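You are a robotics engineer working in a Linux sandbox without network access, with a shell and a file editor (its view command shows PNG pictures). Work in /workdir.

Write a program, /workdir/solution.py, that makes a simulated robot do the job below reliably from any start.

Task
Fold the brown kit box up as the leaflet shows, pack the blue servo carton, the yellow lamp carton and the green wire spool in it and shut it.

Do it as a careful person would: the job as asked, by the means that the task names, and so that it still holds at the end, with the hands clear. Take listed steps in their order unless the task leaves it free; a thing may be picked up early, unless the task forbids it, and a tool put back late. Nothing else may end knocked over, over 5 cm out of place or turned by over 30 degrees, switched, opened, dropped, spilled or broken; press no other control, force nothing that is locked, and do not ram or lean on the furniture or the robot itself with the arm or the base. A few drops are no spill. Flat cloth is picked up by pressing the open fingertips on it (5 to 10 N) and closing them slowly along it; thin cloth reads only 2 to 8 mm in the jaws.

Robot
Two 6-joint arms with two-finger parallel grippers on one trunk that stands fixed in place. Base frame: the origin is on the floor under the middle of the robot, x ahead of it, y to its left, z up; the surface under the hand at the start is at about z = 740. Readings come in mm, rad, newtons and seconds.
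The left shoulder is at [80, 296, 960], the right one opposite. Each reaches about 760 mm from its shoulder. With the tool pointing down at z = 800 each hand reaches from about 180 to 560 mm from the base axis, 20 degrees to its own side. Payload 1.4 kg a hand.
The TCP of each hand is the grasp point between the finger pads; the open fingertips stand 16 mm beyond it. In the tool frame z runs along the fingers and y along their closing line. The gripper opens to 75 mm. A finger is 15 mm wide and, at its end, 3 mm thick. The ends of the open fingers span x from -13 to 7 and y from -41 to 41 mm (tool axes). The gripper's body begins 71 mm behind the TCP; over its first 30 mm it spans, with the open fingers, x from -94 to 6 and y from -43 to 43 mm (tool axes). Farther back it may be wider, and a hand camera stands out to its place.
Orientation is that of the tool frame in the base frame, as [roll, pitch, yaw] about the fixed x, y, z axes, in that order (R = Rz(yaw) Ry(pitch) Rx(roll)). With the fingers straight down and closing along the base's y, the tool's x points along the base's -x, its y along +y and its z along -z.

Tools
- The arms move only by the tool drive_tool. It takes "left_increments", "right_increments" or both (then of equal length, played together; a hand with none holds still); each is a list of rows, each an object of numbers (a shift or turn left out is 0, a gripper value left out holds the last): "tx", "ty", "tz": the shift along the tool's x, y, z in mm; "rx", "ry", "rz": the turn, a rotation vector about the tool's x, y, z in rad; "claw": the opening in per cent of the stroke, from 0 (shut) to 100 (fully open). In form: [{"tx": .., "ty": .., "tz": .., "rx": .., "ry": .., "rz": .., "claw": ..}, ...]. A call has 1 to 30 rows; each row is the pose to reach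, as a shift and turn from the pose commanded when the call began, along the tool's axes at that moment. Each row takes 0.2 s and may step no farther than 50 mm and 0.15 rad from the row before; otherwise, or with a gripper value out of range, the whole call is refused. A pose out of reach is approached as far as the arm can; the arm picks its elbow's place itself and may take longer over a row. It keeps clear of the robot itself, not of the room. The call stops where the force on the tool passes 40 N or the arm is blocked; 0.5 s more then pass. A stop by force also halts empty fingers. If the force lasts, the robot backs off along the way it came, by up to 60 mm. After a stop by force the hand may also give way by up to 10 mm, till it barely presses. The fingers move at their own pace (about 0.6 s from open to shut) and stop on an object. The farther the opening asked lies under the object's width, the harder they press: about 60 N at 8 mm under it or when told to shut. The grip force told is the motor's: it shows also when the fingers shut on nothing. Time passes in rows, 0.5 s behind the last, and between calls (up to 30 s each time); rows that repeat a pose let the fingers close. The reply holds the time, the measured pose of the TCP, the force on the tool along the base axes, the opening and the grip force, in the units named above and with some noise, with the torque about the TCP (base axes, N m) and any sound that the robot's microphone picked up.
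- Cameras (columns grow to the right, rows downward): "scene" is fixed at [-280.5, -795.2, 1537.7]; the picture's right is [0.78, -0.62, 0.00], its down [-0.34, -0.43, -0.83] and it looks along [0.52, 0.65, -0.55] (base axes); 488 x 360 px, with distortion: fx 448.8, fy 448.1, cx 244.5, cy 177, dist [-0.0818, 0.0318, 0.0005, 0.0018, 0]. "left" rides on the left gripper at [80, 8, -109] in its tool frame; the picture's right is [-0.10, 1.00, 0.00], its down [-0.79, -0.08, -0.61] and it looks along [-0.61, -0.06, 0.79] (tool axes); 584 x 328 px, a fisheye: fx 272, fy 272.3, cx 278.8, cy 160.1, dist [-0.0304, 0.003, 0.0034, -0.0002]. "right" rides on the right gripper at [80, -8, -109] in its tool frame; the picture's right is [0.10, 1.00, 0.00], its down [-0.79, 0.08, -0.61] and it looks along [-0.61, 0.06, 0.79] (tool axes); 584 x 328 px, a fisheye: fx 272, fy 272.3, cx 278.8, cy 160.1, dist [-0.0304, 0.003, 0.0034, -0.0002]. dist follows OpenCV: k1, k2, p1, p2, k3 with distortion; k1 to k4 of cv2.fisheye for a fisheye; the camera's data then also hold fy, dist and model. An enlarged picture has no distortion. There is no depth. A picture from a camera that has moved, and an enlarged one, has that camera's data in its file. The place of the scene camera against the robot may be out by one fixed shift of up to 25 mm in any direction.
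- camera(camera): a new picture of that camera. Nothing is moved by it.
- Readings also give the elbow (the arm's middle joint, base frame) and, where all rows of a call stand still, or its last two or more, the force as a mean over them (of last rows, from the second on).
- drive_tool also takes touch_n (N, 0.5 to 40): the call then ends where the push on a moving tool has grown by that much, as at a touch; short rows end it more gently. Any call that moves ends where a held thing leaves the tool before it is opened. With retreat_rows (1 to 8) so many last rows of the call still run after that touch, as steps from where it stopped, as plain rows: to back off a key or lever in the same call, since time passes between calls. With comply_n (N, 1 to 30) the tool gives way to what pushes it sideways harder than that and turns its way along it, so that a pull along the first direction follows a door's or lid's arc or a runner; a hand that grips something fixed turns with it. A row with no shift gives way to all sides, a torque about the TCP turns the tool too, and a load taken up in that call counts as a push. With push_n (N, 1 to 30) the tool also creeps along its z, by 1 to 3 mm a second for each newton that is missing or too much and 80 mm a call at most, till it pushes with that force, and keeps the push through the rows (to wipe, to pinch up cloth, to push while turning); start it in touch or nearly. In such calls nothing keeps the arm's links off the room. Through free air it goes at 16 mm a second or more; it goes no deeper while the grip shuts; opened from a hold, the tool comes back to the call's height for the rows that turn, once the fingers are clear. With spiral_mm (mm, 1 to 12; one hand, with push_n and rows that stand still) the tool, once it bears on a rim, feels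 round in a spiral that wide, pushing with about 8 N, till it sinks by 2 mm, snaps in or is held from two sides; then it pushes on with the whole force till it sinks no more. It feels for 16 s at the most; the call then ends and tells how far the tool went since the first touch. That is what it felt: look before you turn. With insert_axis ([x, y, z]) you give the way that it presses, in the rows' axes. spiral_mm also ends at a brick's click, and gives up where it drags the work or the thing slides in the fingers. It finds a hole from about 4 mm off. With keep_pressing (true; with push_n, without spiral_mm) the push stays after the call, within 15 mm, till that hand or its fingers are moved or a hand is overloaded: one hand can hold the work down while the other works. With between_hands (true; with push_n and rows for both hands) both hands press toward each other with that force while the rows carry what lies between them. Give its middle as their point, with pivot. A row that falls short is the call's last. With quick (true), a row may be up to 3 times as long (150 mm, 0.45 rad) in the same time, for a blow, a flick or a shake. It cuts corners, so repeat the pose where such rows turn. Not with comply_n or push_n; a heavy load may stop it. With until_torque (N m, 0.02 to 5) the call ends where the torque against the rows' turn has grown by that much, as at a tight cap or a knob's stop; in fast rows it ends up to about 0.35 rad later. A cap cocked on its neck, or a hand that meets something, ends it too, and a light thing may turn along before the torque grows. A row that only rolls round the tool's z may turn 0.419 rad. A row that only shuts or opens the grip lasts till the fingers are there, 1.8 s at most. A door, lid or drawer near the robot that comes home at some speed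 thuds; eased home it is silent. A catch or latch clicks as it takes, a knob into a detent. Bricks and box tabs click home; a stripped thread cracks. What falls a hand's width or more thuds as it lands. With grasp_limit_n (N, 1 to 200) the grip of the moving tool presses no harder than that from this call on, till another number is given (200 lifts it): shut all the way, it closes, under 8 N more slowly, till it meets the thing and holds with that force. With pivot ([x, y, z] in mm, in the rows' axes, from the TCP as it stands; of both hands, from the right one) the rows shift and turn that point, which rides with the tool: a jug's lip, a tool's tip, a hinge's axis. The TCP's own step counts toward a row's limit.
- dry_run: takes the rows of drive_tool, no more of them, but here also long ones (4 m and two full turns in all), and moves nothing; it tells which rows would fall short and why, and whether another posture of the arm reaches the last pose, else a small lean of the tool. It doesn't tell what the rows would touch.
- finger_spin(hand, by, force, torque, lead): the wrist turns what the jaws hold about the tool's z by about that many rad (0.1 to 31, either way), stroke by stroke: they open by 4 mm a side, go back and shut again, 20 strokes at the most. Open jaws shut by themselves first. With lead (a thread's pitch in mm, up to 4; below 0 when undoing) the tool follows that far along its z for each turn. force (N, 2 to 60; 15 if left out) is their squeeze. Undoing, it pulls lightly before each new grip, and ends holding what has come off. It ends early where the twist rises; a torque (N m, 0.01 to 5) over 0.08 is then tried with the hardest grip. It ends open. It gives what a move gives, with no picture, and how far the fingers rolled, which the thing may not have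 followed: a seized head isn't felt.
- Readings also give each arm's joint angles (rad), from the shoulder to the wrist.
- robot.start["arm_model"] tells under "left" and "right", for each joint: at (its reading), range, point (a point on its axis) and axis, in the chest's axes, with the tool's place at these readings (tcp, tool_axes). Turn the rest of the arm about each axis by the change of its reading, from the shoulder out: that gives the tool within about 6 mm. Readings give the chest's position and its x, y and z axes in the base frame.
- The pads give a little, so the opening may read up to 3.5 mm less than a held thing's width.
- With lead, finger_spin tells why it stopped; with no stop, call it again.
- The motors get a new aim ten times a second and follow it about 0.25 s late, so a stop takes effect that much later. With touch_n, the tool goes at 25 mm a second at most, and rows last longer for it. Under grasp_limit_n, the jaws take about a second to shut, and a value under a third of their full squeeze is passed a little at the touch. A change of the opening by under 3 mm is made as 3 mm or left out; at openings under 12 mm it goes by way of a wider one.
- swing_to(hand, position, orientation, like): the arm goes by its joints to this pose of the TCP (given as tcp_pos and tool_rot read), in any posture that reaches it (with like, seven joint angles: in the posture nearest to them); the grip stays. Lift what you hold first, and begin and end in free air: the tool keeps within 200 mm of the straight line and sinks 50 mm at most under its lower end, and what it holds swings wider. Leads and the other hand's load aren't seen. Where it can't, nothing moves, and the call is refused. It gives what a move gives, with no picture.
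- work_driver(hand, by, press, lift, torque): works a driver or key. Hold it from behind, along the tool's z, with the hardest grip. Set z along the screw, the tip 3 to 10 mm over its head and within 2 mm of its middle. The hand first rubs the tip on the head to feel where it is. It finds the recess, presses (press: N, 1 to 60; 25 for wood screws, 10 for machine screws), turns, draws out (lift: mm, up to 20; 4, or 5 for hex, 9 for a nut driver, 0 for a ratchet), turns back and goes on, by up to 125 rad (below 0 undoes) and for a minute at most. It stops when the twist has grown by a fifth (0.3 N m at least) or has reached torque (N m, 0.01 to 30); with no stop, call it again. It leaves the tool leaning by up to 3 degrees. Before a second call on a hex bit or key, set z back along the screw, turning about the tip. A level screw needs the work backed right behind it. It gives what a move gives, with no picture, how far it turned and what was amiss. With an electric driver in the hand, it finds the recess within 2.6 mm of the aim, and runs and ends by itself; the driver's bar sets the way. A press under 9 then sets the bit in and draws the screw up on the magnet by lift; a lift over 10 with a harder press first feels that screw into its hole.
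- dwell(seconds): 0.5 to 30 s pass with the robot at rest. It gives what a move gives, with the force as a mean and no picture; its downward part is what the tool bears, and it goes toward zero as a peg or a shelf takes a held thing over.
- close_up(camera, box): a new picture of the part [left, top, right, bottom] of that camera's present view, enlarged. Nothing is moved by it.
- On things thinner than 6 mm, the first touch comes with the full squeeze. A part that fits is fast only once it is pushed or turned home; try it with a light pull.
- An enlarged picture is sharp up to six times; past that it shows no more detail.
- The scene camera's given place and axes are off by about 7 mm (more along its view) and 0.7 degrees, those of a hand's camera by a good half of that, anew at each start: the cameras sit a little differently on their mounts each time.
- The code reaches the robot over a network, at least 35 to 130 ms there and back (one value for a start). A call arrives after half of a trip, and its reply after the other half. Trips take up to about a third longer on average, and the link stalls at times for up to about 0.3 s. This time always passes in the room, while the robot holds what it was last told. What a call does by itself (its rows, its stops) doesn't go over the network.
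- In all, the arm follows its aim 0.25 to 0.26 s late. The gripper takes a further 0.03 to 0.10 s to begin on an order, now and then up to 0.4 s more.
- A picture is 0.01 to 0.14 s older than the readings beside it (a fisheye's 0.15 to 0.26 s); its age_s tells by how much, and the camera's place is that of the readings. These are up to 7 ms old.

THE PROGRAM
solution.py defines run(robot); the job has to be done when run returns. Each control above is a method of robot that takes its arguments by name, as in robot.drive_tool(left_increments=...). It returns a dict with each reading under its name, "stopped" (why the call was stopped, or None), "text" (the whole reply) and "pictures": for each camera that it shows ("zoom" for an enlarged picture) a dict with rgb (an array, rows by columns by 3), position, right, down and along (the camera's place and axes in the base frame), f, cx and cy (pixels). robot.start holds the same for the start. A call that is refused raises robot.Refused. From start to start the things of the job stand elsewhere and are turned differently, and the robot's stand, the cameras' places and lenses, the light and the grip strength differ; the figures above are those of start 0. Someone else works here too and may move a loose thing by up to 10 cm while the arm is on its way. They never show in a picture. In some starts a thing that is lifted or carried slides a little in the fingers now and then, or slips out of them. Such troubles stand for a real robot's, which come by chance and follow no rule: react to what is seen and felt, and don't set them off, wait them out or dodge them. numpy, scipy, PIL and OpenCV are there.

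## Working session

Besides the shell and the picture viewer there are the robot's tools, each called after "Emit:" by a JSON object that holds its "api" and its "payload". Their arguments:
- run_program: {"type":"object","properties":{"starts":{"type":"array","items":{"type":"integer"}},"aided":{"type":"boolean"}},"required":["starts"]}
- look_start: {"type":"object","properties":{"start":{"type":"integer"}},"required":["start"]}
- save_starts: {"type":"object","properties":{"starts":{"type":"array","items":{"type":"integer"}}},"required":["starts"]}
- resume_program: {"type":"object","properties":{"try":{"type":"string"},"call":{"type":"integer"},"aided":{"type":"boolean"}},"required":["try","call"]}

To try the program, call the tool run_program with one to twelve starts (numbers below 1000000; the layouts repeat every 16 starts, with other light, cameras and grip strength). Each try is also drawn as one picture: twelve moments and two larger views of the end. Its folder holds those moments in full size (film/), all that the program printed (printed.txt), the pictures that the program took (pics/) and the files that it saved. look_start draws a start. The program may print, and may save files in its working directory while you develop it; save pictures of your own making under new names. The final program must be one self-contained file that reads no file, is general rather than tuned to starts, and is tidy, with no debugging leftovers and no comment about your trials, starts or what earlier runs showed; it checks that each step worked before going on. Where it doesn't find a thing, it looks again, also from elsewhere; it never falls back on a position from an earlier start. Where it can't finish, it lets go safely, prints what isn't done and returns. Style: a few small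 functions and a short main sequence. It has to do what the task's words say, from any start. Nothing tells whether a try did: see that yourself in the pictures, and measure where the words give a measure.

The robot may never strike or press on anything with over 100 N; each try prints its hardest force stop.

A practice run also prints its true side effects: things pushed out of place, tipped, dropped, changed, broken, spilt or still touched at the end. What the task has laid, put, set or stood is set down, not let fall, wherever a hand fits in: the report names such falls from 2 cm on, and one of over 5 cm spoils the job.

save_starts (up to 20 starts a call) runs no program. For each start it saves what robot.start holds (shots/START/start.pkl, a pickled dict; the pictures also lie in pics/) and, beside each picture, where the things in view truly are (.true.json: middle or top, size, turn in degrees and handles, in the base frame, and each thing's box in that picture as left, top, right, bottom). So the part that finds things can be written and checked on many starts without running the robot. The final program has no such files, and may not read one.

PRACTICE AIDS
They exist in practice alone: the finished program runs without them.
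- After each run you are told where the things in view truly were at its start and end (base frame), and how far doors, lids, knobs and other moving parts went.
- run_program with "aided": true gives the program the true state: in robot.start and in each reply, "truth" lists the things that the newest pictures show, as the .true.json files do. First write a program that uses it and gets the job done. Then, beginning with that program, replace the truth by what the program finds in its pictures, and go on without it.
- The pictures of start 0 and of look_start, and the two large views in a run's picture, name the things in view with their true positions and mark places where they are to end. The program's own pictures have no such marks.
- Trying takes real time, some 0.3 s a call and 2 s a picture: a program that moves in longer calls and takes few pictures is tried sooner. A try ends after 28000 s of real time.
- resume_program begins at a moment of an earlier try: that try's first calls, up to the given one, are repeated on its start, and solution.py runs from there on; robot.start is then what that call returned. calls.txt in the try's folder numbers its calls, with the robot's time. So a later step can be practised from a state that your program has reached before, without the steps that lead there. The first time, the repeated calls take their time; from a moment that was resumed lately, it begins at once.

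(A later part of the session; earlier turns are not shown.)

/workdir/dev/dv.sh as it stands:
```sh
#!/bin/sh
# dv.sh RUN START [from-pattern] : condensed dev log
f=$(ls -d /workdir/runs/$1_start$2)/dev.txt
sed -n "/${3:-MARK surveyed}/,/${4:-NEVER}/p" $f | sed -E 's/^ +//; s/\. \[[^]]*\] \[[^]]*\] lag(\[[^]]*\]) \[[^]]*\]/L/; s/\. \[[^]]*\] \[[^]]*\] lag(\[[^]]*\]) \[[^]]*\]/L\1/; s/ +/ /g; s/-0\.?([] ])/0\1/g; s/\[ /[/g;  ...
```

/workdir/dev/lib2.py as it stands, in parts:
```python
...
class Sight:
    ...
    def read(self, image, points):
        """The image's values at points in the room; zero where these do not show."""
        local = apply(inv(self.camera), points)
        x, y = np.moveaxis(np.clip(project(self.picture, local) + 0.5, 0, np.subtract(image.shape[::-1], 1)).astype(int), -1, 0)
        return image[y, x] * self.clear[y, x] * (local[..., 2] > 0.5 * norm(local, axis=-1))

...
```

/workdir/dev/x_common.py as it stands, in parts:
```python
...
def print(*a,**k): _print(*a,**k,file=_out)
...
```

View /workdir/runs/074_start20/film.png

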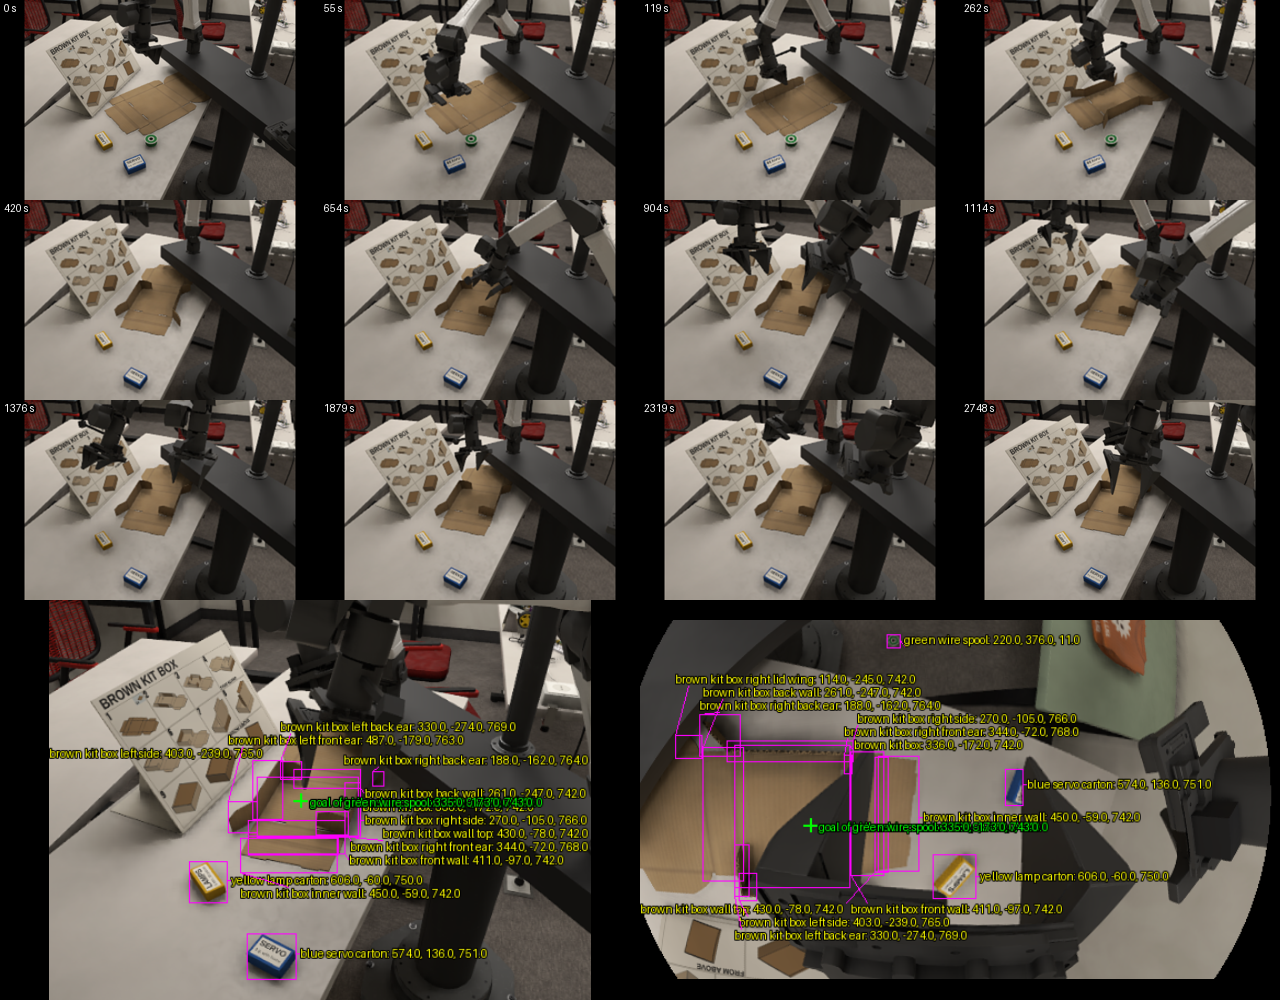

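```bash
cd /workdir/dev; cat an50.py; for s in 19 27 28 17 8; do echo "== $s"; sed -n '/^ROLL/,/apart/p' ../runs/074_start$s/dev.txt | grep -v "plan\|SLIDE\|pinched\|carried" | sed -E 's/\[[^]]*\] \[[^]]*\] lag/lag/; s/ +/ /g' | awk '/^ROLL/{n++} n==1' | cut -c1-130 | sed -n '1,34p' | grep -v "see"; done
```

```text
import re,sys,glob
def rolls(run):
    txt=open(f'/workdir/runs/{run}/dev.txt').read()
    for m in re.finditer(r'^ROLL\n(.*?)(?=^(?:SEAT|TROUBLE|PUSH|ROLL|MARK|PRY))(.*)',txt,re.S|re.M): pass
    parts=txt.split('\nROLL\n')[1:]
    for p in parts:
        L=[];work='';end=''
        for l in p.split('\n'):
            if l.startswith(('SEAT','TROUBLE','PUSH','MARK','PRY')): end=l; break
            if l.startswith('  work'): work=l
            if 'lag[' in l: L.append(l)
        yield work,L,end
def vec(s): return [float(x) for x in s.split()]
if __name__=='__main__':
  for run in sys.argv[1:]:
    for work,L,end in rolls(run):
        if not L: continue
        print(run,work[7:75],end[:30]); s=''; prev=None; rows=[]
        for l in L:
            f,e,lag,_=re.findall(r'\[([^\]]*)\]',l)[:4]; f=vec(f); e=vec(e); lag=vec(lag)
            g=lambda k,d='':(re.search(r'\b'+k+r'(-?\d+)',l) or [0,d])[1]
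            t=f"{g('fw','0')}/{g('wt','~')}/{g('iw','0')}e{g('rfe')},{g('lfe')}({lag[1]:.0f},{lag[2]:.0f})"
            if prev==tuple(f): rows[-1]=t
            else: rows.append(t)
            prev=tuple(f)
        print('    ',' '.join(rows[3:]))
== 19
ROLL
 hold right [-32.6 43.1 3.6] [0.05, -0.13, -0.99]
 work left [[1.0, -0.0, -0.0], [-0.0, 0.67, -0.74], [16.0, -206.44, 26.88]]
 . lag[-0.5 -0.1 -0.1] [0. 0. 0.] wt27 ls85
 . lag[-1.4 -0.3 0.1] [-0. -0. 0.] wt27 ls85
 . lag[ 0.1 -0.4 0.6] [-0.1 0.4 0.1] wt27 ls85
 . lag[ 2. 1.3 -1.8] [0.1 0. 0.2] wt42 iw5 ls84
 . lag[2.1 0.8 2.5] [ 0.3 -0.4 0.3] fw13 wt41 iw4 ls84
 . lag[1.6 4.4 4.7] [ 0.6 -0.4 0.2] fw28 wt41 ls84
 . lag[ 2.2 -1.1 -2.4] [ 0.8 -0.6 0.3] fw37 wt41 ls84
 . lag[-3.1 -6.7 -9.5] [ 0.9 -0.6 0.3] w46 fw58 wt41 ls84
 . lag[-1.9 -4.4 -5.7] [ 0.4 -0.4 0.4] w46 fw58 wt40 ls84
 . lag[-0.6 1.1 1.3] [ 0.3 -0.5 0.2] w46 fw69 wt40 ls84
 . lag[-1.3 2. 4.4] [ 0.3 -0.4 0.2] w43 fw84 wt37 ls84
 . lag[-1.9 6.4 8.1] [ 0.8 -0.7 0.1] w43 fw91 wt40 rfe98 ls84
 . lag[-1.6 5.9 7.8] [ 0.9 -1. 0.3] w43 fw91 wt41 rfe101 ls84 lfe96
 . lag[-2.2 8.1 6.6] [ 1.5 -1.3 0. ] w40 fw92 wt51 rfe115 ls84 lfe103
 . lag[-0.5 -0.2 1.7] [ 1.5 -1.3 0.2] w40 fw92 wt52 iw5 rfe114 ls84 lfe102
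 . lag[-0.2 -2.5 2.6] [ 1.3 -1.3 0.2] w40 fw91 wt59 iw7 rfe114 ls84 lfe101
 . lag[-0.4 -0.2 0.3] [ 1. -0.8 0.2] w40 fw91 wt63 iw10 rfe114 ls84 lfe102
 . lag[ -1.8 2.7 -10.4] [-0.5 0.5 -0.2] w37 fw91 wt65 iw14 rfe113 ls84 lfe102
 . lag[ -2.3 2.7 -10. ] [-0.2 0.3 -0.3] w37 fw91 wt66 iw16 rfe113 ls84 lfe102
 . lag[ -2.8 5.9 -18.1] [-0.5 0.4 -0.3] w37 fw91 wt64 iw26 rfe112 ls85 lfe102
 . lag[ -3.3 5.9 -25. ] [-0.4 0.1 -0.3] w37 fw91 wt64 iw28 rfe110 ls85 lfe102
 . lag[ -3.5 2.1 -30. ] [ 0. -0.2 -0.3] w31 fw91 wt65 iw32 rfe106 ls86 lfe102
 . lag[ -2.1 -4.4 -33.8] [0.7 0.3 0.1] w25 fw91 wt63 iw42 rfe104 ls87 lfe100
 . lag[ 0.7 -2.8 -17.3] [ 1.3 0.7 -0. ] w16 fw90 wt67 iw97 ls87
 . squeezed w8 fw90 wt68 iw112 rfe90 ls88 lfe90
 . eased 13 w9 fw90 wt68 iw112 rfe90 ls88 lfe90
 . eased 10 w9 fw90 wt68 iw112 rfe90 ls88 lfe90
== 27
ROLL
 hold right [20. 35.5 4.6] [-0.18, -0.3, -0.94]
 work left [[1.0, -0.0, -0.0], [-0.0, 0.67, -0.74], [1.0, -206.44, 26.88]]
 . lag[-1.9 -0.4 1.1] [0. 0. 0.] wt25 iw10
 . lag[-1.1 -1.2 -0.2] [-0.2 0.1 0.1] wt25 iw10
 . lag[1.1 1.9 0.8] [-0.2 0.9 -0.1] wt25 iw10
 . lag[-4. 1.7 -2.5] [-0.3 -0.2 -0.1] fw4 wt37 iw15
 . lag[-1.1 1.4 6.1] [-0. -0.3 -0.1] fw12 wt35 iw13
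 . lag[-0.3 1.9 4.3] [-0.1 -0.2 -0.1] fw14 iw12
 . lag[-1.5 1.3 -0.7] [ 0. -0.2 -0.1] fw37 iw12
 . lag[ 5.9 -7.7 -15.1] [ 0. -0.3 -0.2] w46 fw57 wt40 iw15
 . lag[ 0.9 -3.5 -7.3] [ 0.2 -0.3 -0.3] w46 fw57 wt39 iw15
 . lag[ 1.7 -0.7 -2.5] [ 0.1 -0.4 -0.1] w46 fw70 wt39 iw15
 . lag[ 1.8 -0.8 2.3] [ 0.2 -0.4 -0.1] w46 fw85 wt39 iw15
 . lag[0.7 4.5 5.2] [ 0.2 -0.3 -0.3] w43 fw91 wt41 iw14
 . lag[0.7 4.2 5.1] [ 0.3 -0.3 -0.3] w43 fw91 wt42 iw14
 . lag[-0.3 -2.9 0.3] [ 0.6 -0.4 -0.3] w40 fw91 wt49 iw18
 . lag[ 0.2 -2.2 1.6] [ 0.3 -0.3 -0.3] w40 fw91 wt52 iw19
 . lag[ 0.4 -0.6 2. ] [ 0.2 -0. -0.1] w40 fw91 wt62 iw22
 . lag[0.2 0.2 6.3] [-0.1 -0.3 0.1] w37 fw91 wt93 iw23 ls90
 . lag[0.1 0.2 5.8] [-0.1 -0.1 0. ] w37 fw90 wt93 iw22 ls90
 . lag[-0.1 2.9 2.6] [-0.1 0.8 -0.2] w37 fw91 wt98 iw26 ls90
 . lag[-1.3 3.5 3.1] [-0.5 1.1 -0.2] w37 fw91 wt98 iw34 ls90
 . lag[-2.3 0.7 3.1] [-0.1 0.6 -0.1] w32 fw91 wt98 iw42 ls90
 . lag[-2.6 2.4 6.2] [ 0. 0.9 -0.2] w25 fw89 wt93 iw67 rfe90 ls90 lfe90
 . lag[-0.5 1.5 7.5] [-0.1 0.8 -0.2] w25 fw89 wt94 iw66 rfe90 ls90 lfe90
 SAYS 1274.5 stopped in row 2 (left hand): the held thing left the tool; the commanded pose is now the measured one
 . lag[0. 0. 0.] [ 0.3 -2.2 1.6] w17 stopped in row 2 (left hand): fw89 wt73 iw98 rfe90 ls90 lfe90
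 . squeezed w8 fw90 wt71 iw110 rfe90 ls90 lfe90
 SAYS 1280.3 heard: click, click
== 28
ROLL
 hold right [65.5 30.9 3.1] [-0.17, -0.01, -0.99]
 work left [[1.0, -0.0, -0.0], [-0.0, 0.67, -0.74], [-14.0, -206.44, 26.88]]
 . lag[ 0.5 -0.7 0.3] [ 0.1 0. -0.1] wt24 iw7
 . lag[-0.8 0.1 0.4] [-0.3 0.4 -0.1] wt24 iw7
 . lag[0.3 1.1 1. ] [ 0.2 0. -0.1] wt24 iw7
 . lag[ 0.7 0.9 -4.1] [ 0. 0.1 -0.2] fw5 wt39 iw12
 . lag[0.6 3.2 5.6] [ 0.1 0.4 -0. ] fw11 wt38 iw11
 . lag[0.6 2.9 4.8] [ 0.3 0.6 -0.1] fw13 wt37 iw10
 . lag[ 1.4 2.1 -0.5] [ 0.1 0.6 -0.2] fw37 wt36 iw10
 . lag[ -0.5 -7.3 -13.8] [ 0.3 0.6 -0.2] w46 fw61 wt36 iw10 ls89
 . lag[-1. -4.9 -7.4] [ 0.2 0.4 -0.3] w46 fw61 wt36 iw10 ls89
 . lag[ 0.1 -0.2 0.2] [ 0.2 0.5 -0.2] w46 fw73 wt36 iw10 ls89
 . lag[-0.4 -0.3 3.5] [ 0.2 0.3 -0.2] w43 fw88 wt35 iw10 ls89 lfe90
 . lag[-0.9 7.2 7.2] [ 0.2 0.5 -0.2] w43 fw91 wt42 iw10 ls89 lfe95
 . lag[-1.2 6.3 6.6] [ 0.8 0. -0.3] w43 fw91 wt42 iw10 ls89 lfe96
 . lag[-0.3 -4. 0.4] [ 1. 0.5 -0.4] w40 fw91 wt50 iw15 rfe101 ls89 lfe101
 . lag[ 0.2 -3.2 1. ] [ 0.5 0.2 -0.3] w40 fw91 wt53 iw16 rfe101 ls89 lfe101
 . lag[ 0.2 -1.7 1.2] [ 0.2 0.3 -0.2] w40 fw91 wt64 iw18 rfe100 ls89 lfe100
 . lag[0.2 0.6 5. ] [-0.1 0.2 0.1] w37 fw91 wt94 iw19 lfe94
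 . lag[ 0.2 -1.8 2.3] [-0.6 0.5 -0.2] w37 fw91 wt95 iw25 lfe94
 . lag[-2. 2.5 9.3] [-0.6 1. 0.1] w37 fw91 wt98 iw40 rfe93 lfe93
 . lag[-1.6 3.7 9.2] [-0.4 0.9 0.2] w37 fw91 wt98 iw41 rfe93 lfe92
 . lag[-1.4 0.8 5.5] [-0.3 0.4 0.2] w32 fw91 wt98 iw45 rfe93 lfe92
 . lag[-1.8 -0.3 1.2] [-0.6 0.4 -0. ] w23 fw90 wt98 iw58 rfe92 lfe92
 . lag[-1.2 0. -2.8] [-0.2 0.4 0. ] w20 fw89 wt90 iw71 rfe91 lfe90
 . squeezed w9 fw90 wt70 iw110 rfe90 lfe90
 SAYS 994.7 heard: click, click
 . eased 13 w9 fw90 wt81 iw100 rfe90 lfe90
 apart [198. 144.2 134.4 141. 113. ]
== 17
ROLL
 hold right [31.9 25.2 2.8] [-0.17, -0.29, -0.94]
 work left [[1.0, -0.0, -0.0], [-0.0, 0.67, -0.74], [1.0, -206.44, 26.88]]
 . lag[-0.6 -1.6 0.7] [ 0. 0.1 -0. ] 
 . lag[-1.2 -0.3 0.8] [ 0.9 -0.5 0. ] 
 . lag[ 0.4 -0.1 0.1] [ 0.3 -0.2 0.2] 
 . lag[-0. -1.1 -3.7] [ 0.7 -0.5 0.2] fw5 wt46 iw6
 . lag[0.5 1. 4. ] [ 1. -1. 0.1] fw13 wt42
 . lag[0.5 3.9 4. ] [ 0.7 -1.1 0. ] fw31 wt42
 . lag[ 1.7 -6.8 -11.9] [ 0.7 -1.2 0.1] w46 fw60 wt42
 . lag[-1. -4.6 -6.3] [ 0.3 -1.2 0.3] w46 fw60 wt42
 . lag[-0.5 1.1 1.4] [-0.1 -0.7 0.2] w46 fw72 wt42
 . lag[-1.1 0.5 4.2] [ 0.9 -1. 0.1] w43 fw88 wt40
 . lag[-0.8 8.3 7.5] [ 1. -1.1 0.1] w43 fw91 wt45 rfe99
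 . lag[-1. 7.5 6.9] [ 0.9 -1.3 0.1] w43 fw91 wt46 rfe101
 . lag[-0.2 -0.3 2.8] [ 0.8 -1.7 0.1] w40 fw91 wt60 iw8 rfe107 lfe107
 . lag[ 0.1 -0.3 3. ] [ 0.4 -1.5 0.3] w40 fw91 wt63 iw9 rfe107 lfe107
 . lag[-0. 1.6 2. ] [ 0.7 -1. -0.1] w40 fw91 wt74 iw9 rfe107 lfe107
 . lag[-0.6 3.8 -4. ] [-0.2 -0.1 0.1] w37 fw91 wt85 iw10 rfe106 lfe107
 . lag[ -0.7 6.5 -11.9] [-0.1 -0.1 0.1] w37 fw91 wt88 iw12 rfe106 lfe108
 . lag[ -0.6 6.3 -12.1] [-0.1 -0.2 0.3] w37 fw91 wt88 iw12 rfe106 lfe108
 . lag[ -1.2 6.6 -18.5] [ 0.3 0.2 -0. ] w37 fw91 wt88 iw12 rfe106 lfe107
 . lag[ -1. 4. -24.8] [ 0.2 0.1 -0. ] w33 fw91 wt88 iw13 rfe106 lfe107
 . lag[ -0.2 -3.4 -30.6] [-0.2 -0. 0.1] w26 fw91 wt88 iw14 rfe105 lfe106
 . lag[ 0.3 -5.5 -33.4] [ 0. -0. 0.1] w24 fw91 wt87 iw16 rfe105 lfe105
 apart [ 99.6 86.8 141.6 140. 53. ]
== 8
ROLL
 hold left [-32.7 43.3 2.9] [-0.01, -0.17, -0.99]
 work right [[-1.0, 0.0, -0.0], [0.0, 0.67, -0.74], [-1.0, -206.44, 26.88]]
 . lag[0.7 0.7 0.8] [0. 0. 0.] wt24 iw0 rbe88
 . lag[1.2 0.4 1.2] [ 0. 0. -0.] wt24 iw0 rbe88
 . lag[-0.2 1. -1. ] [-0.1 -0.2 0. ] wt25 rbe88
 . lag[-0.3 5.8 -4.9] [0.4 0.1 0.3] wt44 iw8 rbe88
 . lag[-0.7 -2.4 -3.9] [-0.3 -0.6 0.3] fw7 wt44 iw8 rbe88
 . lag[-1.3 -0.1 6.1] [-0.4 -0.3 0.3] fw14 wt40 iw6 rbe88
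 . lag[-1.3 0.2 4.6] [-0.3 -0.1 0.2] fw15 wt39 iw6 rbe88
 . lag[-0.6 3.9 4.5] [-0.3 -0.3 0.2] fw35 wt34 rbe88
 . lag[ 2.7 -4.2 -8.5] [-0.3 -0.1 0.2] w46 fw62 wt33 rbe88
 . lag[ 0.8 -4. -6.5] [-0.3 -0.2 0.3] w46 fw62 wt33 rbe88
 . lag[0.6 0.1 2. ] [-0. -0.5 0.3] w46 fw75 wt33 rbe88
 . lag[ 1.4 -0. 5.6] [-0.1 -0.4 0.4] w43 fw90 wt32 rbe88
 . lag[1.5 9. 8.9] [-0. -0.3 0.3] w43 fw91 wt42 rfe103 rbe88 lfe103
 . lag[1.6 8.7 8.5] [-0.1 -0.3 0.3] w43 fw91 wt42 rfe108 rbe88 lfe108
 . lag[-0.2 -4. 0.5] [-0.5 0.5 -0.2] w40 fw91 wt54 iw9 rfe110 rbe88 lfe110
 . lag[-0.7 -2.6 0.5] [ 0.2 0. -0. ] w40 fw91 wt57 iw10 rfe110 rbe88 lfe110
 . lag[ 0.2 -1.7 0.3] [ 0.4 -0.6 0.4] w40 fw91 wt68 iw10 rfe110 rbe88 lfe110
 . lag[ 0.3 -0.8 -2.9] [ 0.1 0.5 -0.3] w37 fw91 wt84 iw11 rfe110 rbe88 lfe108
 . lag[ 0.6 3. -12.4] [ 0.2 0.9 -0.1] w37 fw91 wt84 iw11 rfe110 rbe88 lfe109
 . lag[ 0.9 3.3 -11.9] [ 0.5 0.9 -0.2] w37 fw91 wt84 iw12 rs91 rfe110 rbe88 lfe109
 . lag[ 1.8 3.6 -18.2] [ 0.1 0.7 -0.2] w37 fw91 wt85 iw14 rs91 rfe110 rbe88 lfe108
 . lag[ 1.3 0.7 -23.6] [-0. 0.6 -0.5] w33 fw91 wt86 iw14 rs92 rfe109 rbe88 lfe108
 . lag[ 1.4 -5.7 -29.1] [-0. 0.5 -0.6] w28 fw91 wt85 iw18 rs92 rfe108 rbe88 lfe107
 . lag[ 0.8 -6.9 -31.8] [ 0.2 0.9 -0.2] w26 fw91 wt82 iw22 rs92 rfe107 rbe88 lfe107
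 apart [121.4 137. 186. 179.8 97.8]
```

```bash
cd /workdir/dev; grep -n -A7 "^RAISE = " old_p6_fold_072.py | head -9; for s in 19 8 27; do echo "== $s"; sed -n '/^ROLL/,/apart/p' ../runs/074_start$s/dev.txt | sed -E 's/ +/ /g' | awk '/^ROLL/{n++} n==1' | grep "lag" | cut -c1-130 | sed -n '7,18p'; done; python3 an50.py $(cd ../runs; ls -d 072_start* 074_start*) | awk 'NR%2==1{h=$1" "$2" "$NF} NR%2==0{printf "%s:",h; for(i=6;i<=11;i++) printf " %s",$i; printf "\n"}' | cut -c1-220
```

```text
438:RAISE = (((0, 26, 2), (-112, 7), 42, 0, (0, 0)), ((0, 26, 2), (-84, 8), 42, 0, (0, 0)),
439-         ((8, 40, 6), (-68, 26), 44, 0, (1.5, 0.7)), ((18, 45, 8), (-57, 47), 46, 0, (2, 1)),
440-         ((35, 47, 8), (-38, 63), 50, 25, (2, 1)), ((52, 48, 8), (-15, 70), 54, 50, (1.5, 0)),
441-         ((66, 52, 9), (3, 70), 55, 46, (1.5, -1.8)), ((75, 54, 9), (12, 70), 54, 44, (2, -2.5)),
442-         ((83, 54, 9), (19, 69), 52, 42, (3.5, -3)), ((90, 54, 9), (25, 67), 50, 41, (5, -4)), ((90, 54, 9), (26, 65), 48, 40, (4, -6)))
443-WRAP = (((89, 64, 14), (29, 59), 42, 39, (2.5, -7)), ((89, 92, 17), (30, 46), 31, 38, (1.5, -8)),
444-        ((89, 98, 26), (33, 36), 17, 37, (0, -9)), ((89, 98, 36), (33, 29), 8, 36, (-1, -9)),
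445-        ((89, 98, 48), (30, 23), 3, 32, (0, -9)), ((89, 95, 64), (23, 17), 0, 25, (0, -9)),
== 19
 . [-0. 2.4 1.4] [0.4 0.6 0.5] lag[ 2.2 -1.1 -2.4] [ 0.8 -0.6 0.3] fw37 wt41 ls84
 . [-0. 2.8 0.8] [0.5 0.5 0.3] lag[-3.1 -6.7 -9.5] [ 0.9 -0.6 0.3] w46 fw58 wt41 ls84
 . [-0. 2.8 0.8] [ 0.1 -0.1 -0.6] lag[-1.9 -4.4 -5.7] [ 0.4 -0.4 0.4] w46 fw58 wt40 ls84
 . [-0. 2.5 -0.5] [-0. -0.6 -1. ] lag[-0.6 1.1 1.3] [ 0.3 -0.5 0.2] w46 fw69 wt40 ls84
 . [-0. 2.5 -2. ] [-0.1 -0.4 -1. ] lag[-1.3 2. 4.4] [ 0.3 -0.4 0.2] w43 fw84 wt37 ls84
 . [-0. 3.5 -3. ] [-0.1 -0.3 -0.6] lag[-1.9 6.4 8.1] [ 0.8 -0.7 0.1] w43 fw91 wt40 rfe98 ls84
 . [-0. 3.5 -3. ] [-0.2 0.5 -0.1] lag[-1.6 5.9 7.8] [ 0.9 -1. 0.3] w43 fw91 wt41 rfe101 ls84 lfe96
 . [-0. 5. -4.] [-0.3 1.2 0.3] lag[-2.2 8.1 6.6] [ 1.5 -1.3 0. ] w40 fw92 wt51 rfe115 ls84 lfe103
 . [-0. 5. -4.] [-0.5 2.5 0.3] lag[-0.5 -0.2 1.7] [ 1.5 -1.3 0.2] w40 fw92 wt52 iw5 rfe114 ls84 lfe102
 . [-0. 4. -6.] [-0.5 2.2 0.6] lag[-0.2 -2.5 2.6] [ 1.3 -1.3 0.2] w40 fw91 wt59 iw7 rfe114 ls84 lfe101
 . [-0. 2.5 -7. ] [-0.3 1.3 1.4] lag[-0.4 -0.2 0.3] [ 1. -0.8 0.2] w40 fw91 wt63 iw10 rfe114 ls84 lfe102
 . [-0. 1.5 -8. ] [0. 0. 0.] lag[ -1.8 2.7 -10.4] [-0.5 0.5 -0.2] w37 fw91 wt65 iw14 rfe113 ls84 lfe102
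== 8
 . [-0. 2. 1.2] [ 0.1 1.4 -1.1] lag[-1.3 0.2 4.6] [-0.3 -0.1 0.2] fw15 wt39 iw6 rbe88
 . [-0. 2.4 1.4] [-0.1 0.8 -0.2] lag[-0.6 3.9 4.5] [-0.3 -0.3 0.2] fw35 wt34 rbe88
 . [-0. 2.8 0.8] [-0.2 1.3 0.2] lag[ 2.7 -4.2 -8.5] [-0.3 -0.1 0.2] w46 fw62 wt33 rbe88
 . [-0. 2.8 0.8] [ 0.2 1.2 -0.9] lag[ 0.8 -4. -6.5] [-0.3 -0.2 0.3] w46 fw62 wt33 rbe88
 . [-0. 2.5 -0.5] [ 0.3 0.9 -1.6] lag[0.6 0.1 2. ] [-0. -0.5 0.3] w46 fw75 wt33 rbe88
 . [-0. 2.5 -2. ] [ 0.3 0.7 -1.2] lag[ 1.4 -0. 5.6] [-0.1 -0.4 0.4] w43 fw90 wt32 rbe88
 . [-0. 3.5 -3. ] [ 0.3 0.1 -0.3] lag[1.5 9. 8.9] [-0. -0.3 0.3] w43 fw91 wt42 rfe103 rbe88 lfe103
 . [-0. 3.5 -3. ] [0.4 1.5 0.1] lag[1.6 8.7 8.5] [-0.1 -0.3 0.3] w43 fw91 wt42 rfe108 rbe88 lfe108
 . [-0. 5. -4.] [0.6 3. 0.5] lag[-0.2 -4. 0.5] [-0.5 0.5 -0.2] w40 fw91 wt54 iw9 rfe110 rbe88 lfe110
 . [-0. 4. -6.] [0.5 1.8 1.1] lag[-0.7 -2.6 0.5] [ 0.2 0. -0. ] w40 fw91 wt57 iw10 rfe110 rbe88 lfe110
 . [-0. 2.5 -7. ] [0.3 1. 1.5] lag[ 0.2 -1.7 0.3] [ 0.4 -0.6 0.4] w40 fw91 wt68 iw10 rfe110 rbe88 lfe110
 . [-0. 1.5 -8. ] [0. 0. 0.] lag[ 0.3 -0.8 -2.9] [ 0.1 0.5 -0.3] w37 fw91 wt84 iw11 rfe110 rbe88 lfe108
== 27
 . [-0. 2.4 1.4] [-0.3 0.1 1. ] lag[-1.5 1.3 -0.7] [ 0. -0.2 -0.1] fw37 iw12
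 . [-0. 2.8 0.8] [-0.5 0.6 0.6] lag[ 5.9 -7.7 -15.1] [ 0. -0.3 -0.2] w46 fw57 wt40 iw15
 . [-0. 2.8 0.8] [-0.3 0.2 -0.8] lag[ 0.9 -3.5 -7.3] [ 0.2 -0.3 -0.3] w46 fw57 wt39 iw15
 . [-0. 2.5 -0.5] [-0.3 0.1 -1.6] lag[ 1.7 -0.7 -2.5] [ 0.1 -0.4 -0.1] w46 fw70 wt39 iw15
 . [-0. 2.5 -2. ] [-0.2 0.2 -1.9] lag[ 1.8 -0.8 2.3] [ 0.2 -0.4 -0.1] w46 fw85 wt39 iw15
 . [-0. 3.5 -3. ] [ 0. -0.5 -1.3] lag[0.7 4.5 5.2] [ 0.2 -0.3 -0.3] w43 fw91 wt41 iw14
 . [-0. 3.5 -3. ] [ 0.1 0.1 -1. ] lag[0.7 4.2 5.1] [ 0.3 -0.3 -0.3] w43 fw91 wt42 iw14
 . [-0. 5. -4.] [ 0.2 0.6 -0.7] lag[-0.3 -2.9 0.3] [ 0.6 -0.4 -0.3] w40 fw91 wt49 iw18
 . [-0. 4. -6.] [ 0.3 -0.2 -0.3] lag[ 0.2 -2.2 1.6] [ 0.3 -0.3 -0.3] w40 fw91 wt52 iw19
 . [-0. 2.5 -7. ] [ 0.4 -1.1 0.4] lag[ 0.4 -0.6 2. ] [ 0.2 -0. -0.1] w40 fw91 wt62 iw22
 . [ 0. 1.5 -8. ] [0. 0. 0.] lag[0.2 0.2 6.3] [-0.1 -0.3 0.1] w37 fw91 wt93 iw23 ls90
 . [ 0. 1.5 -8. ] [ 0.2 -0.7 1.2] lag[0.1 0.2 5.8] [-0.1 -0.1 0. ] w37 fw90 wt93 iw22 ls90
072_start10 left 95: 0/136/0e,(35,32) 0/143/0e,(36,30) 0/152/0e,(34,25) 0/158/7e100,102(12,16) 8/153/6e107,110(-13,2) 8/90/0e96,(-3,3)
072_start10 left ear: 12/145/2e,100(26,17) 0/151/6e109,109(-9,6) 2/157/7e103,103(1,11) 1/153/5e,(11,11) 3/144/5e,(13,5) 0/150/6e101,101(2,-3)
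072_start10 left (387,-65,189: 6/135/15e,(-1,3) 3/140/15e,(7,9) -0/149/16e,(4,12) 2/142/15e,(13,9) 4/138/15e,(13,5) 0/143/16e101,104(2,-3)
072_start10 left (390,-61,190: 6/132/15e,(-1,2) 3/135/15e,(6,7) 0/149/16e,98(4,12) 1/139/14e,(16,10) 6/137/14e,(14,6) 8/142/16e102,103(-1,-4)
072_start10 left (391,-65,189: 6/133/15e,(1,3) 4/138/15e,(9,9) -0/150/17e,100(7,14) 2/146/16e,(8,10) 5/139/16e,(10,5) 8/142/16e,102(1,-4)
072_start10 left wall: 4/130/15e,(2,3) 3/134/15e,(6,7) 0/148/16e98,98(5,13) 2/140/15e,(12,9) 6/136/15e,(13,5) 8/141/16e100,101(-1,-3)
072_start13 left 95: 91/54/10e,113(-4,-1) 91/55/10e,115(-2,-6) 92/56/12e117,118(-1,-15) 92/61/12e151,124(0,-22) 92/63/13e151,126(-0,-29) 92/68/13e151,132(-8,-33)
072_start13 left SEAT: 89/72/6e90,(-1,5) 89/75/10e90,(2,3) 90/92/11e90,(3,-0) 90/98/29e90,(0,7) 90/98/35e90,(1,6) 90/98/58e90,92(0,0)
072_start14 left (392,-61,181: 91/48/0e,(-11,-18) 91/48/0e,(-11,-20) 91/51/0e,(-10,-24) 91/66/0e,(-10,-25) 89/77/0e,(-10,-26) 91/83/0e98,(-11,-32)
072_start14 left SEAT: 83/74/6e96,98(0,5) 82/86/8e96,98(5,6) 82/93/13e96,98(5,1) 84/92/16e98,99(7,-8) 84/92/17e98,99(6,-14) 85/86/29e97,98(-1,-24)
072_start16 left SEAT: 91/60/11e,(1,3) 91/74/12e,(1,3) 91/97/14e,(2,5) 91/98/26e,(1,5) 91/98/38e,(2,7) 91/98/56e,92(1,-1)
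072_start2 left SEAT: 82/95/8e,(-1,13) 82/95/9e,(3,8) 82/94/10e,(-2,-2) 84/93/16e,(0,-10) 85/91/22e,(-0,-15) 88/86/74e90,90(0,0)
072_start22 right SEAT: 91/59/10e95,(1,3) 91/73/10e96,(2,3) 91/97/12e95,(1,4) 91/99/24e94,93(2,4) 91/98/36e93,93(3,5) 91/98/56e92,92(2,-1)
072_start29 right SEAT: 91/50/10e94,(-2,-0) 91/65/13e94,(-1,0) 91/98/14e94,(-1,5) 91/99/21e94,94(0,1) 91/98/40e93,93(2,8) 90/98/58e92,92(-0,0)
072_start29 right SEAT: 0/70/108e,(3,6) 0/70/108e,(9,10) 0/70/107e,(8,20) 0/70/107e,(7,9) 0/70/107e,(8,2) 0/70/107e,(-0,1)
072_start31 left SEAT: 91/56/11e,(0,2) 91/70/11e,(0,2) 91/94/12e,(3,3) 91/98/28e,(2,6) 91/98/35e92,(1,4) 90/98/57e91,90(-1,2)
072_start5 left SEAT: 91/60/8e,93(-2,2) 90/69/13e,94(1,1) 90/72/24e,94(2,-4) 91/98/37e93,92(0,12) 90/98/37e93,91(1,6) 90/98/57e92,90(-0,-2)
072_start8 right SEAT: 89/58/8e,(-2,0) 86/78/10e,(2,2) 86/81/16e,(1,-5) 91/98/35e,(-4,13) 90/98/38e,(-1,6) 90/98/56e91,92(-2,-3)
074_start10 left SEAT: 91/59/10e100,99(-2,3) 91/61/10e100,99(-2,3) 91/72/11e100,99(0,2) 91/97/14e,95(1,5) 91/97/18e,95(4,-2) 91/98/42e,93(2,13)
074_start14 right SEAT: 91/48/15e102,109(-1,1) 91/52/16e102,109(-1,2) 91/64/18e102,109(1,3) 91/67/23e102,107(4,-7) 91/70/27e102,105(6,-15) 91/72/32e101,105(7,-20)
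074_start17 left (398,-43,180): 91/60/8e107,107(-0,3) 91/63/9e107,107(-0,3) 91/74/9e107,107(2,2) 91/85/10e106,107(4,-4) 91/88/12e106,108(6,-12) 91/88/12e106,107(7,-18)
074_start17 left SEAT: 91/66/7e96,99(-4,4) 89/72/7e96,99(-2,4) 89/82/8e96,99(2,4) 91/94/13e97,99(-1,2) 91/94/0e97,97(2,-5) 90/98/50e92,(3,21)
074_start19 left (377,-122,17: 92/52/5e114,102(-0,2) 91/59/7e114,101(-2,3) 91/63/10e114,102(-0,0) 91/66/16e113,102(3,-10) 91/64/26e112,102(6,-18) 91/64/28e110,102(6,-25)
074_start19 left (404,-41,168: 82/39/66e90,(1,5) 78/40/67e90,(3,8) 78/~/71e90,(5,6) 82/47/85e89,(2,11) 86/52/93e89,(5,14) 85/52/89e89,(4,4)
074_start19 left (406,-40,167: 82/39/70e89,89(-0,5) 72/40/72e89,89(4,9) 72/42/76e89,89(5,7) 78/40/87e93,93(2,7) 86/50/95e90,90(2,19) 86/~/99e90,90(5,11)
074_start19 left (404,-43,167: 79/39/71e89,(1,4) 74/39/71e89,(4,7) 73/42/76e89,(5,7) 78/41/85e95,(3,4) 86/50/96e90,(3,21) 85/~/98e90,(3,11)
074_start19 left (409,-27,172: 81/39/72e,(1,5) 73/39/72e,(5,8) 71/41/77e,(6,7) 79/33/95e94,(2,7) 86/~/99e,(4,15) 85/~/98e,(6,7)
074_start19 left wall: 79/34/72e,(1,5) 75/35/73e,(3,8) 70/37/82e,(5,8) 73/31/92e96,93(6,1) 86/46/99e,(-1,24) 85/44/97e,(2,14)
074_start23 left SEAT: 91/46/18e108,108(-4,0) 91/49/19e108,108(-3,1) 91/61/20e107,106(-2,1) 91/79/20e105,105(1,-1) 91/84/22e104,104(0,-6) 91/83/25e104,104(1,-11)
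074_start25 left SEAT: 91/50/9e111,111(-5,-0) 91/52/9e111,111(-4,-1) 91/61/11e111,111(-3,-3) 91/86/11e106,107(-0,-1) 91/88/14e105,106(2,-9) 91/88/15e105,105(2,-16)
074_start27 left SEAT: 91/49/18e,(-3,0) 91/52/19e,(-2,2) 91/62/22e,(-1,2) 90/93/22e,(0,6) 91/98/26e,(3,3) 91/98/34e,(4,3)
074_start28 left SEAT: 91/50/15e101,101(-4,0) 91/53/16e101,101(-3,1) 91/64/18e100,100(-2,1) 91/94/19e,94(1,5) 91/95/25e,94(-2,2) 91/98/41e93,92(4,9)
074_start30 left SEAT: 91/51/11e,(-1,3) 91/55/12e,(-3,2) 91/62/14e,(-0,1) 91/92/17e,(2,4) 91/97/21e,(-1,3) 91/98/38e,(1,9)
074_start8 right f: 91/54/9e110,110(-4,0) 91/57/10e110,110(-3,0) 91/68/10e110,110(-2,0) 91/84/11e110,108(-1,-3) 91/84/12e110,109(3,-12) 91/85/14e110,108(4,-18)
074_start8 right SEAT: 91/59/11e,(-3,4) 88/68/13e,(0,5) 87/75/14e,(4,3) 91/97/19e,94(1,7) 91/99/0e,94(4,3) 91/99/31e,94(2,2)
```

```bash
cd /workdir/dev; ./dv.sh 074 8 "see61" "MARK pried" | grep -v "^L\|^see\|^item\|^close\|^slip" | cut -c1-150 | uniq -c | head -90; grep -n "def distances" -A10 p1_geom.py; grep -n "^class Block" -A8 p1_geom.py; sed -n 60,80p p3_box.py
```

```text
      1 
      1 PUSH right side 155
      2 plan (422,-459,211) -inf None
      1 TROUBLE the work is out of reach
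      1 PUSH right side 155
      2 plan (419,-459,211) -inf None
      1 TROUBLE the work is out of reach
      1 SAYS 722.6 right hand out of reach, approached as far as the arm can: row 4 (row 4: joint 4 at its end (1 is at the shoulder); short by 20.0 mm and 0.
      1 PUSH right side 155
      2 plan (421,-460,211) -inf None
      1 TROUBLE the work is out of reach
      1 SAYS 748.3 right hand out of reach, approached as far as the arm can: row 4 (row 4: joint 4 at its end (1 is at the shoulder); short by 7.0 mm and 0.0
      1 PUSH right side 155
      2 plan (421,-458,211) -inf None
      1 TROUBLE the work is out of reach
      1 SAYS 772.9 right hand out of reach, approached as far as the arm can: row 1 (row 1: joint 4 at its end (1 is at the shoulder); short by 15.0 mm and 0.
      1 PUSH right side 155
      2 plan (421,-459,211) -inf None
      1 TROUBLE the work is out of reach
      1 SAYS 796.7 right hand out of reach, approached as far as the arm can: row 1 (row 1: joint 4 at its end (1 is at the shoulder); short by 11.0 mm and 0.
      1 PUSH right side 155
      2 plan (422,-458,211) -inf None
      1 TROUBLE the work is out of reach
      1 PUSH right side 155
      2 plan (422,-458,211) -inf None
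      1 TROUBLE the work is out of reach
      1 TURN right side
      1 plan (422,-458,211) 0.79 right
      1 PUSH right side 155
      1 plan (424,-459,211) -inf None
      1 plan (424,-459,211) -inf None way [[289.0, -342.0, 6.0], [306.0, -31.0, 17.0], [329.0, 63.0, 44.0]]
      1 SLIDE [-45. 39. -68.] left side right 0.94
      1 SLIDE [-44. 36. -68.] left side right 0.94
      1 SLIDE [-22. 19. -35.] left side right 0.81
      1 SLIDE [-18. 20. -36.] right side right 0.65
      1 SLIDE [26. 311. 10.] right side right 0.62
      1 SLIDE [25. 100. 26.] right side left 0.76
      1 plan (325,59,43) 0.06 left
      1 MARK sides 1061.5 (324,60,43) iw3 rs93 rfe-42 rbe-41 ls91 lfe-40 lbe-35
      1 PUSH left back ear
      1 plan (324,60,43) -inf None way [[367.0, 29.0, -13.0]]
      1 SLIDE [42. -31. -56.] left side right 0.94
      1 plan (364,27,347) -0.27 left
      1 PUSH left back ear
      1 plan (376,17,347) 0.79 left
      1 PUSH right front ear
      1 plan (377,18,348) -0.88 right way [[365.0, -24.0, -9.0], [354.0, -150.0, -6.0]]
      1 SLIDE [-12. -42. 3.] left side right 0.95
      1 SLIDE [-10. -129. 3.] right side right 0.99
      1 plan (354,-146,354) 0.45 right
      1 PUSH right back ear
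      1 plan (353,-147,354) -1.49 left way [[340.0, 10.0, 20.0]]
      1 SLIDE [-14. 157. 26.] right side right 0.75
      1 plan (343,5,19) -0.06 left
      1 PUSH left front ear
      1 plan (341,3,19) -inf None way [[351.0, 97.0, 30.0]]
      1 SLIDE [10. 94. 11.] right side left 0.95
      1 plan (352,95,30) 0.19 right
      1 PRY inner wall
      1 plan (349,95,30) 0.78 right
      1 PRY inner wall
      1 plan (342,106,29) 0.73 right
      1 PUSH left side 95
      1 plan (336,112,29) -0.68 right way [[342.0, 66.0, 16.0], [408.0, 48.0, 6.0]]
      1 SLIDE [6. -46. -13.] right side left 0.94
      1 SLIDE [62. -19. -9.] left side left 0.91
      1 plan (399,49,6) -1.01 left
      1 MARK pried 1622.3 (398,47,6) wt21 iw3 rs88 rfe93 rbe88 ls91 lfe93 lbe94
74:def distances(blocks, points):
75-    """From points (..., 3) to each of the blocks."""
76-    poses, low, high = map(np.array, zip(*blocks))
77-    T = inv(poses)
78-    local = (points @ T[:, :3, :3].reshape(-1, 3).T).reshape(*points.shape[:-1], len(T), 3) + T[:, :3, 3]
79-    outside = local - np.clip(local, low, high)
80-    return np.sqrt(np.einsum("...k,...k", outside, outside))
81-
82-
83-# ---------------------------------------------------------------- kinematics
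84-
67:class Block(NamedTuple):
68-    """A cuboid: its frame, and two opposite corners in it."""
69-    pose: np.ndarray
70-    low: tuple
71-    high: tuple
72-
73-
74-def distances(blocks, points):
75-    """From points (..., 3) to each of the blocks."""

    def changed(self, change):
        """The box shifted along its x and y, turned, and with each crease folded further."""
        return Box(self.pose @ level(*change[:3]),
                   {name: self.angles[name] + more for name, more in zip(CREASES, change[3:])})

    @cached_property
    def frames(self):
        frames, turns = {None: self.pose}, frame(rotation=rot(-Y, [self.angles[name] for name in PANELS]))
        for (name, (parent, *_)), turn in zip(PANELS.items(), turns):
            frames[name] = frames[parent] @ JOINTS[name] @ turn
        return {name: frames[name] for name in PANELS}

    def frame(self, name, angle=None):
        """A panel's frame in the base frame; with an angle, as if its own crease were folded that far."""
        return self.frames[name] if angle is None else self.frames[name] @ frame(rotation=rot(-Y, angle - self.angles[name]))

    def blocks(self):
        return {name: Block(pose, *BOUNDS[name]) for name, pose in self.frames.items()}
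```

```bash
cd /workdir/dev; cat > an60.py <<'E'
import re,glob,collections
rows=[]
for f in sorted(glob.glob('/workdir/runs/07[1-4]_start*/dev.txt')):
    L=open(f).read().split('\n')
    for i,l in enumerate(L):
        m=re.match(r'  along (\S+) lean (\S+) side (\S+) tilt (\S+)',l)
        if not m: continue
        name=[x for x in L[:i] if x.startswith('PRY')][-1][4:]
        nxt=[]
        for x in L[i+1:i+8]:
            if x.startswith(('PRY','TURN','PUSH','MARK','RAISE')): break
            nxt.append(x)
        t=[x for x in nxt if '. tilted' in x]; stop=any('SAYS' in x and 'stopped' in x for x in nxt)
        key={'right side':'rs','left side':'ls','inner wall':'(?:wt|iw)','lid flap':'(?:lf|l)'}[name]
        a=sum(float(v) for v in re.findall(r'\b'+key+r'(-?\d+)',t[0])) if t else -1
        rows.append((name.split()[-1],round(abs(float(m[1]))),abs(int(m[2])),int(m[4]),a,stop,f.split('/')[-2]))
g=collections.defaultdict(list)
for r in rows: g[r[0],r[2]].append(r)
for k in sorted(g):
    v=g[k]; print(k,len(v),'ok',sum(r[4]>20 for r in v),'stops',sum(r[5] for r in v),'runs',len({r[6] for r in v}), sorted({(r[6][:3]+r[6][9:],sum(q[4]>20 for q in v if q[6]==r[6]),sum(1 for q in v if q[6]==r[6])) for r in v}) if k[1]>=24 else '')
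E
python3 an60.py
```

```text
('flap', 0) 61 ok 26 stops 1 runs 26 
('flap', 6) 10 ok 2 stops 0 runs 3 
('flap', 12) 10 ok 2 stops 0 runs 4 
('flap', 18) 5 ok 2 stops 0 runs 2 
('side', 0) 72 ok 42 stops 7 runs 27 
('side', 6) 32 ok 17 stops 0 runs 13 
('side', 12) 14 ok 7 stops 0 runs 7 
('side', 18) 38 ok 16 stops 1 runs 8 
('side', 24) 4 ok 1 stops 0 runs 3 [('0710', 0, 2), ('07214', 1, 1), ('07216', 0, 1)]
('side', 30) 14 ok 2 stops 6 runs 5 [('07214', 1, 1), ('07229', 0, 1), ('07230', 0, 5), ('07418', 0, 6), ('07430', 1, 1)]
('side', 36) 97 ok 10 stops 67 runs 9 [('0711', 1, 3), ('0719', 2, 3), ('07214', 1, 5), ('07230', 0, 13), ('07414', 2, 3), ('07417', 1, 1), ('07418', 0, 49), ('07425', 2, 7), ('07430', 1, 13)]
('wall', 0) 30 ok 20 stops 0 runs 12 
('wall', 6) 26 ok 18 stops 1 runs 16 
('wall', 12) 28 ok 21 stops 2 runs 20 
('wall', 18) 21 ok 10 stops 0 runs 13 
('wall', 24) 6 ok 6 stops 0 runs 5 [('0710', 2, 2), ('0711', 1, 1), ('0728', 1, 1), ('07410', 1, 1), ('07417', 1, 1)]
```

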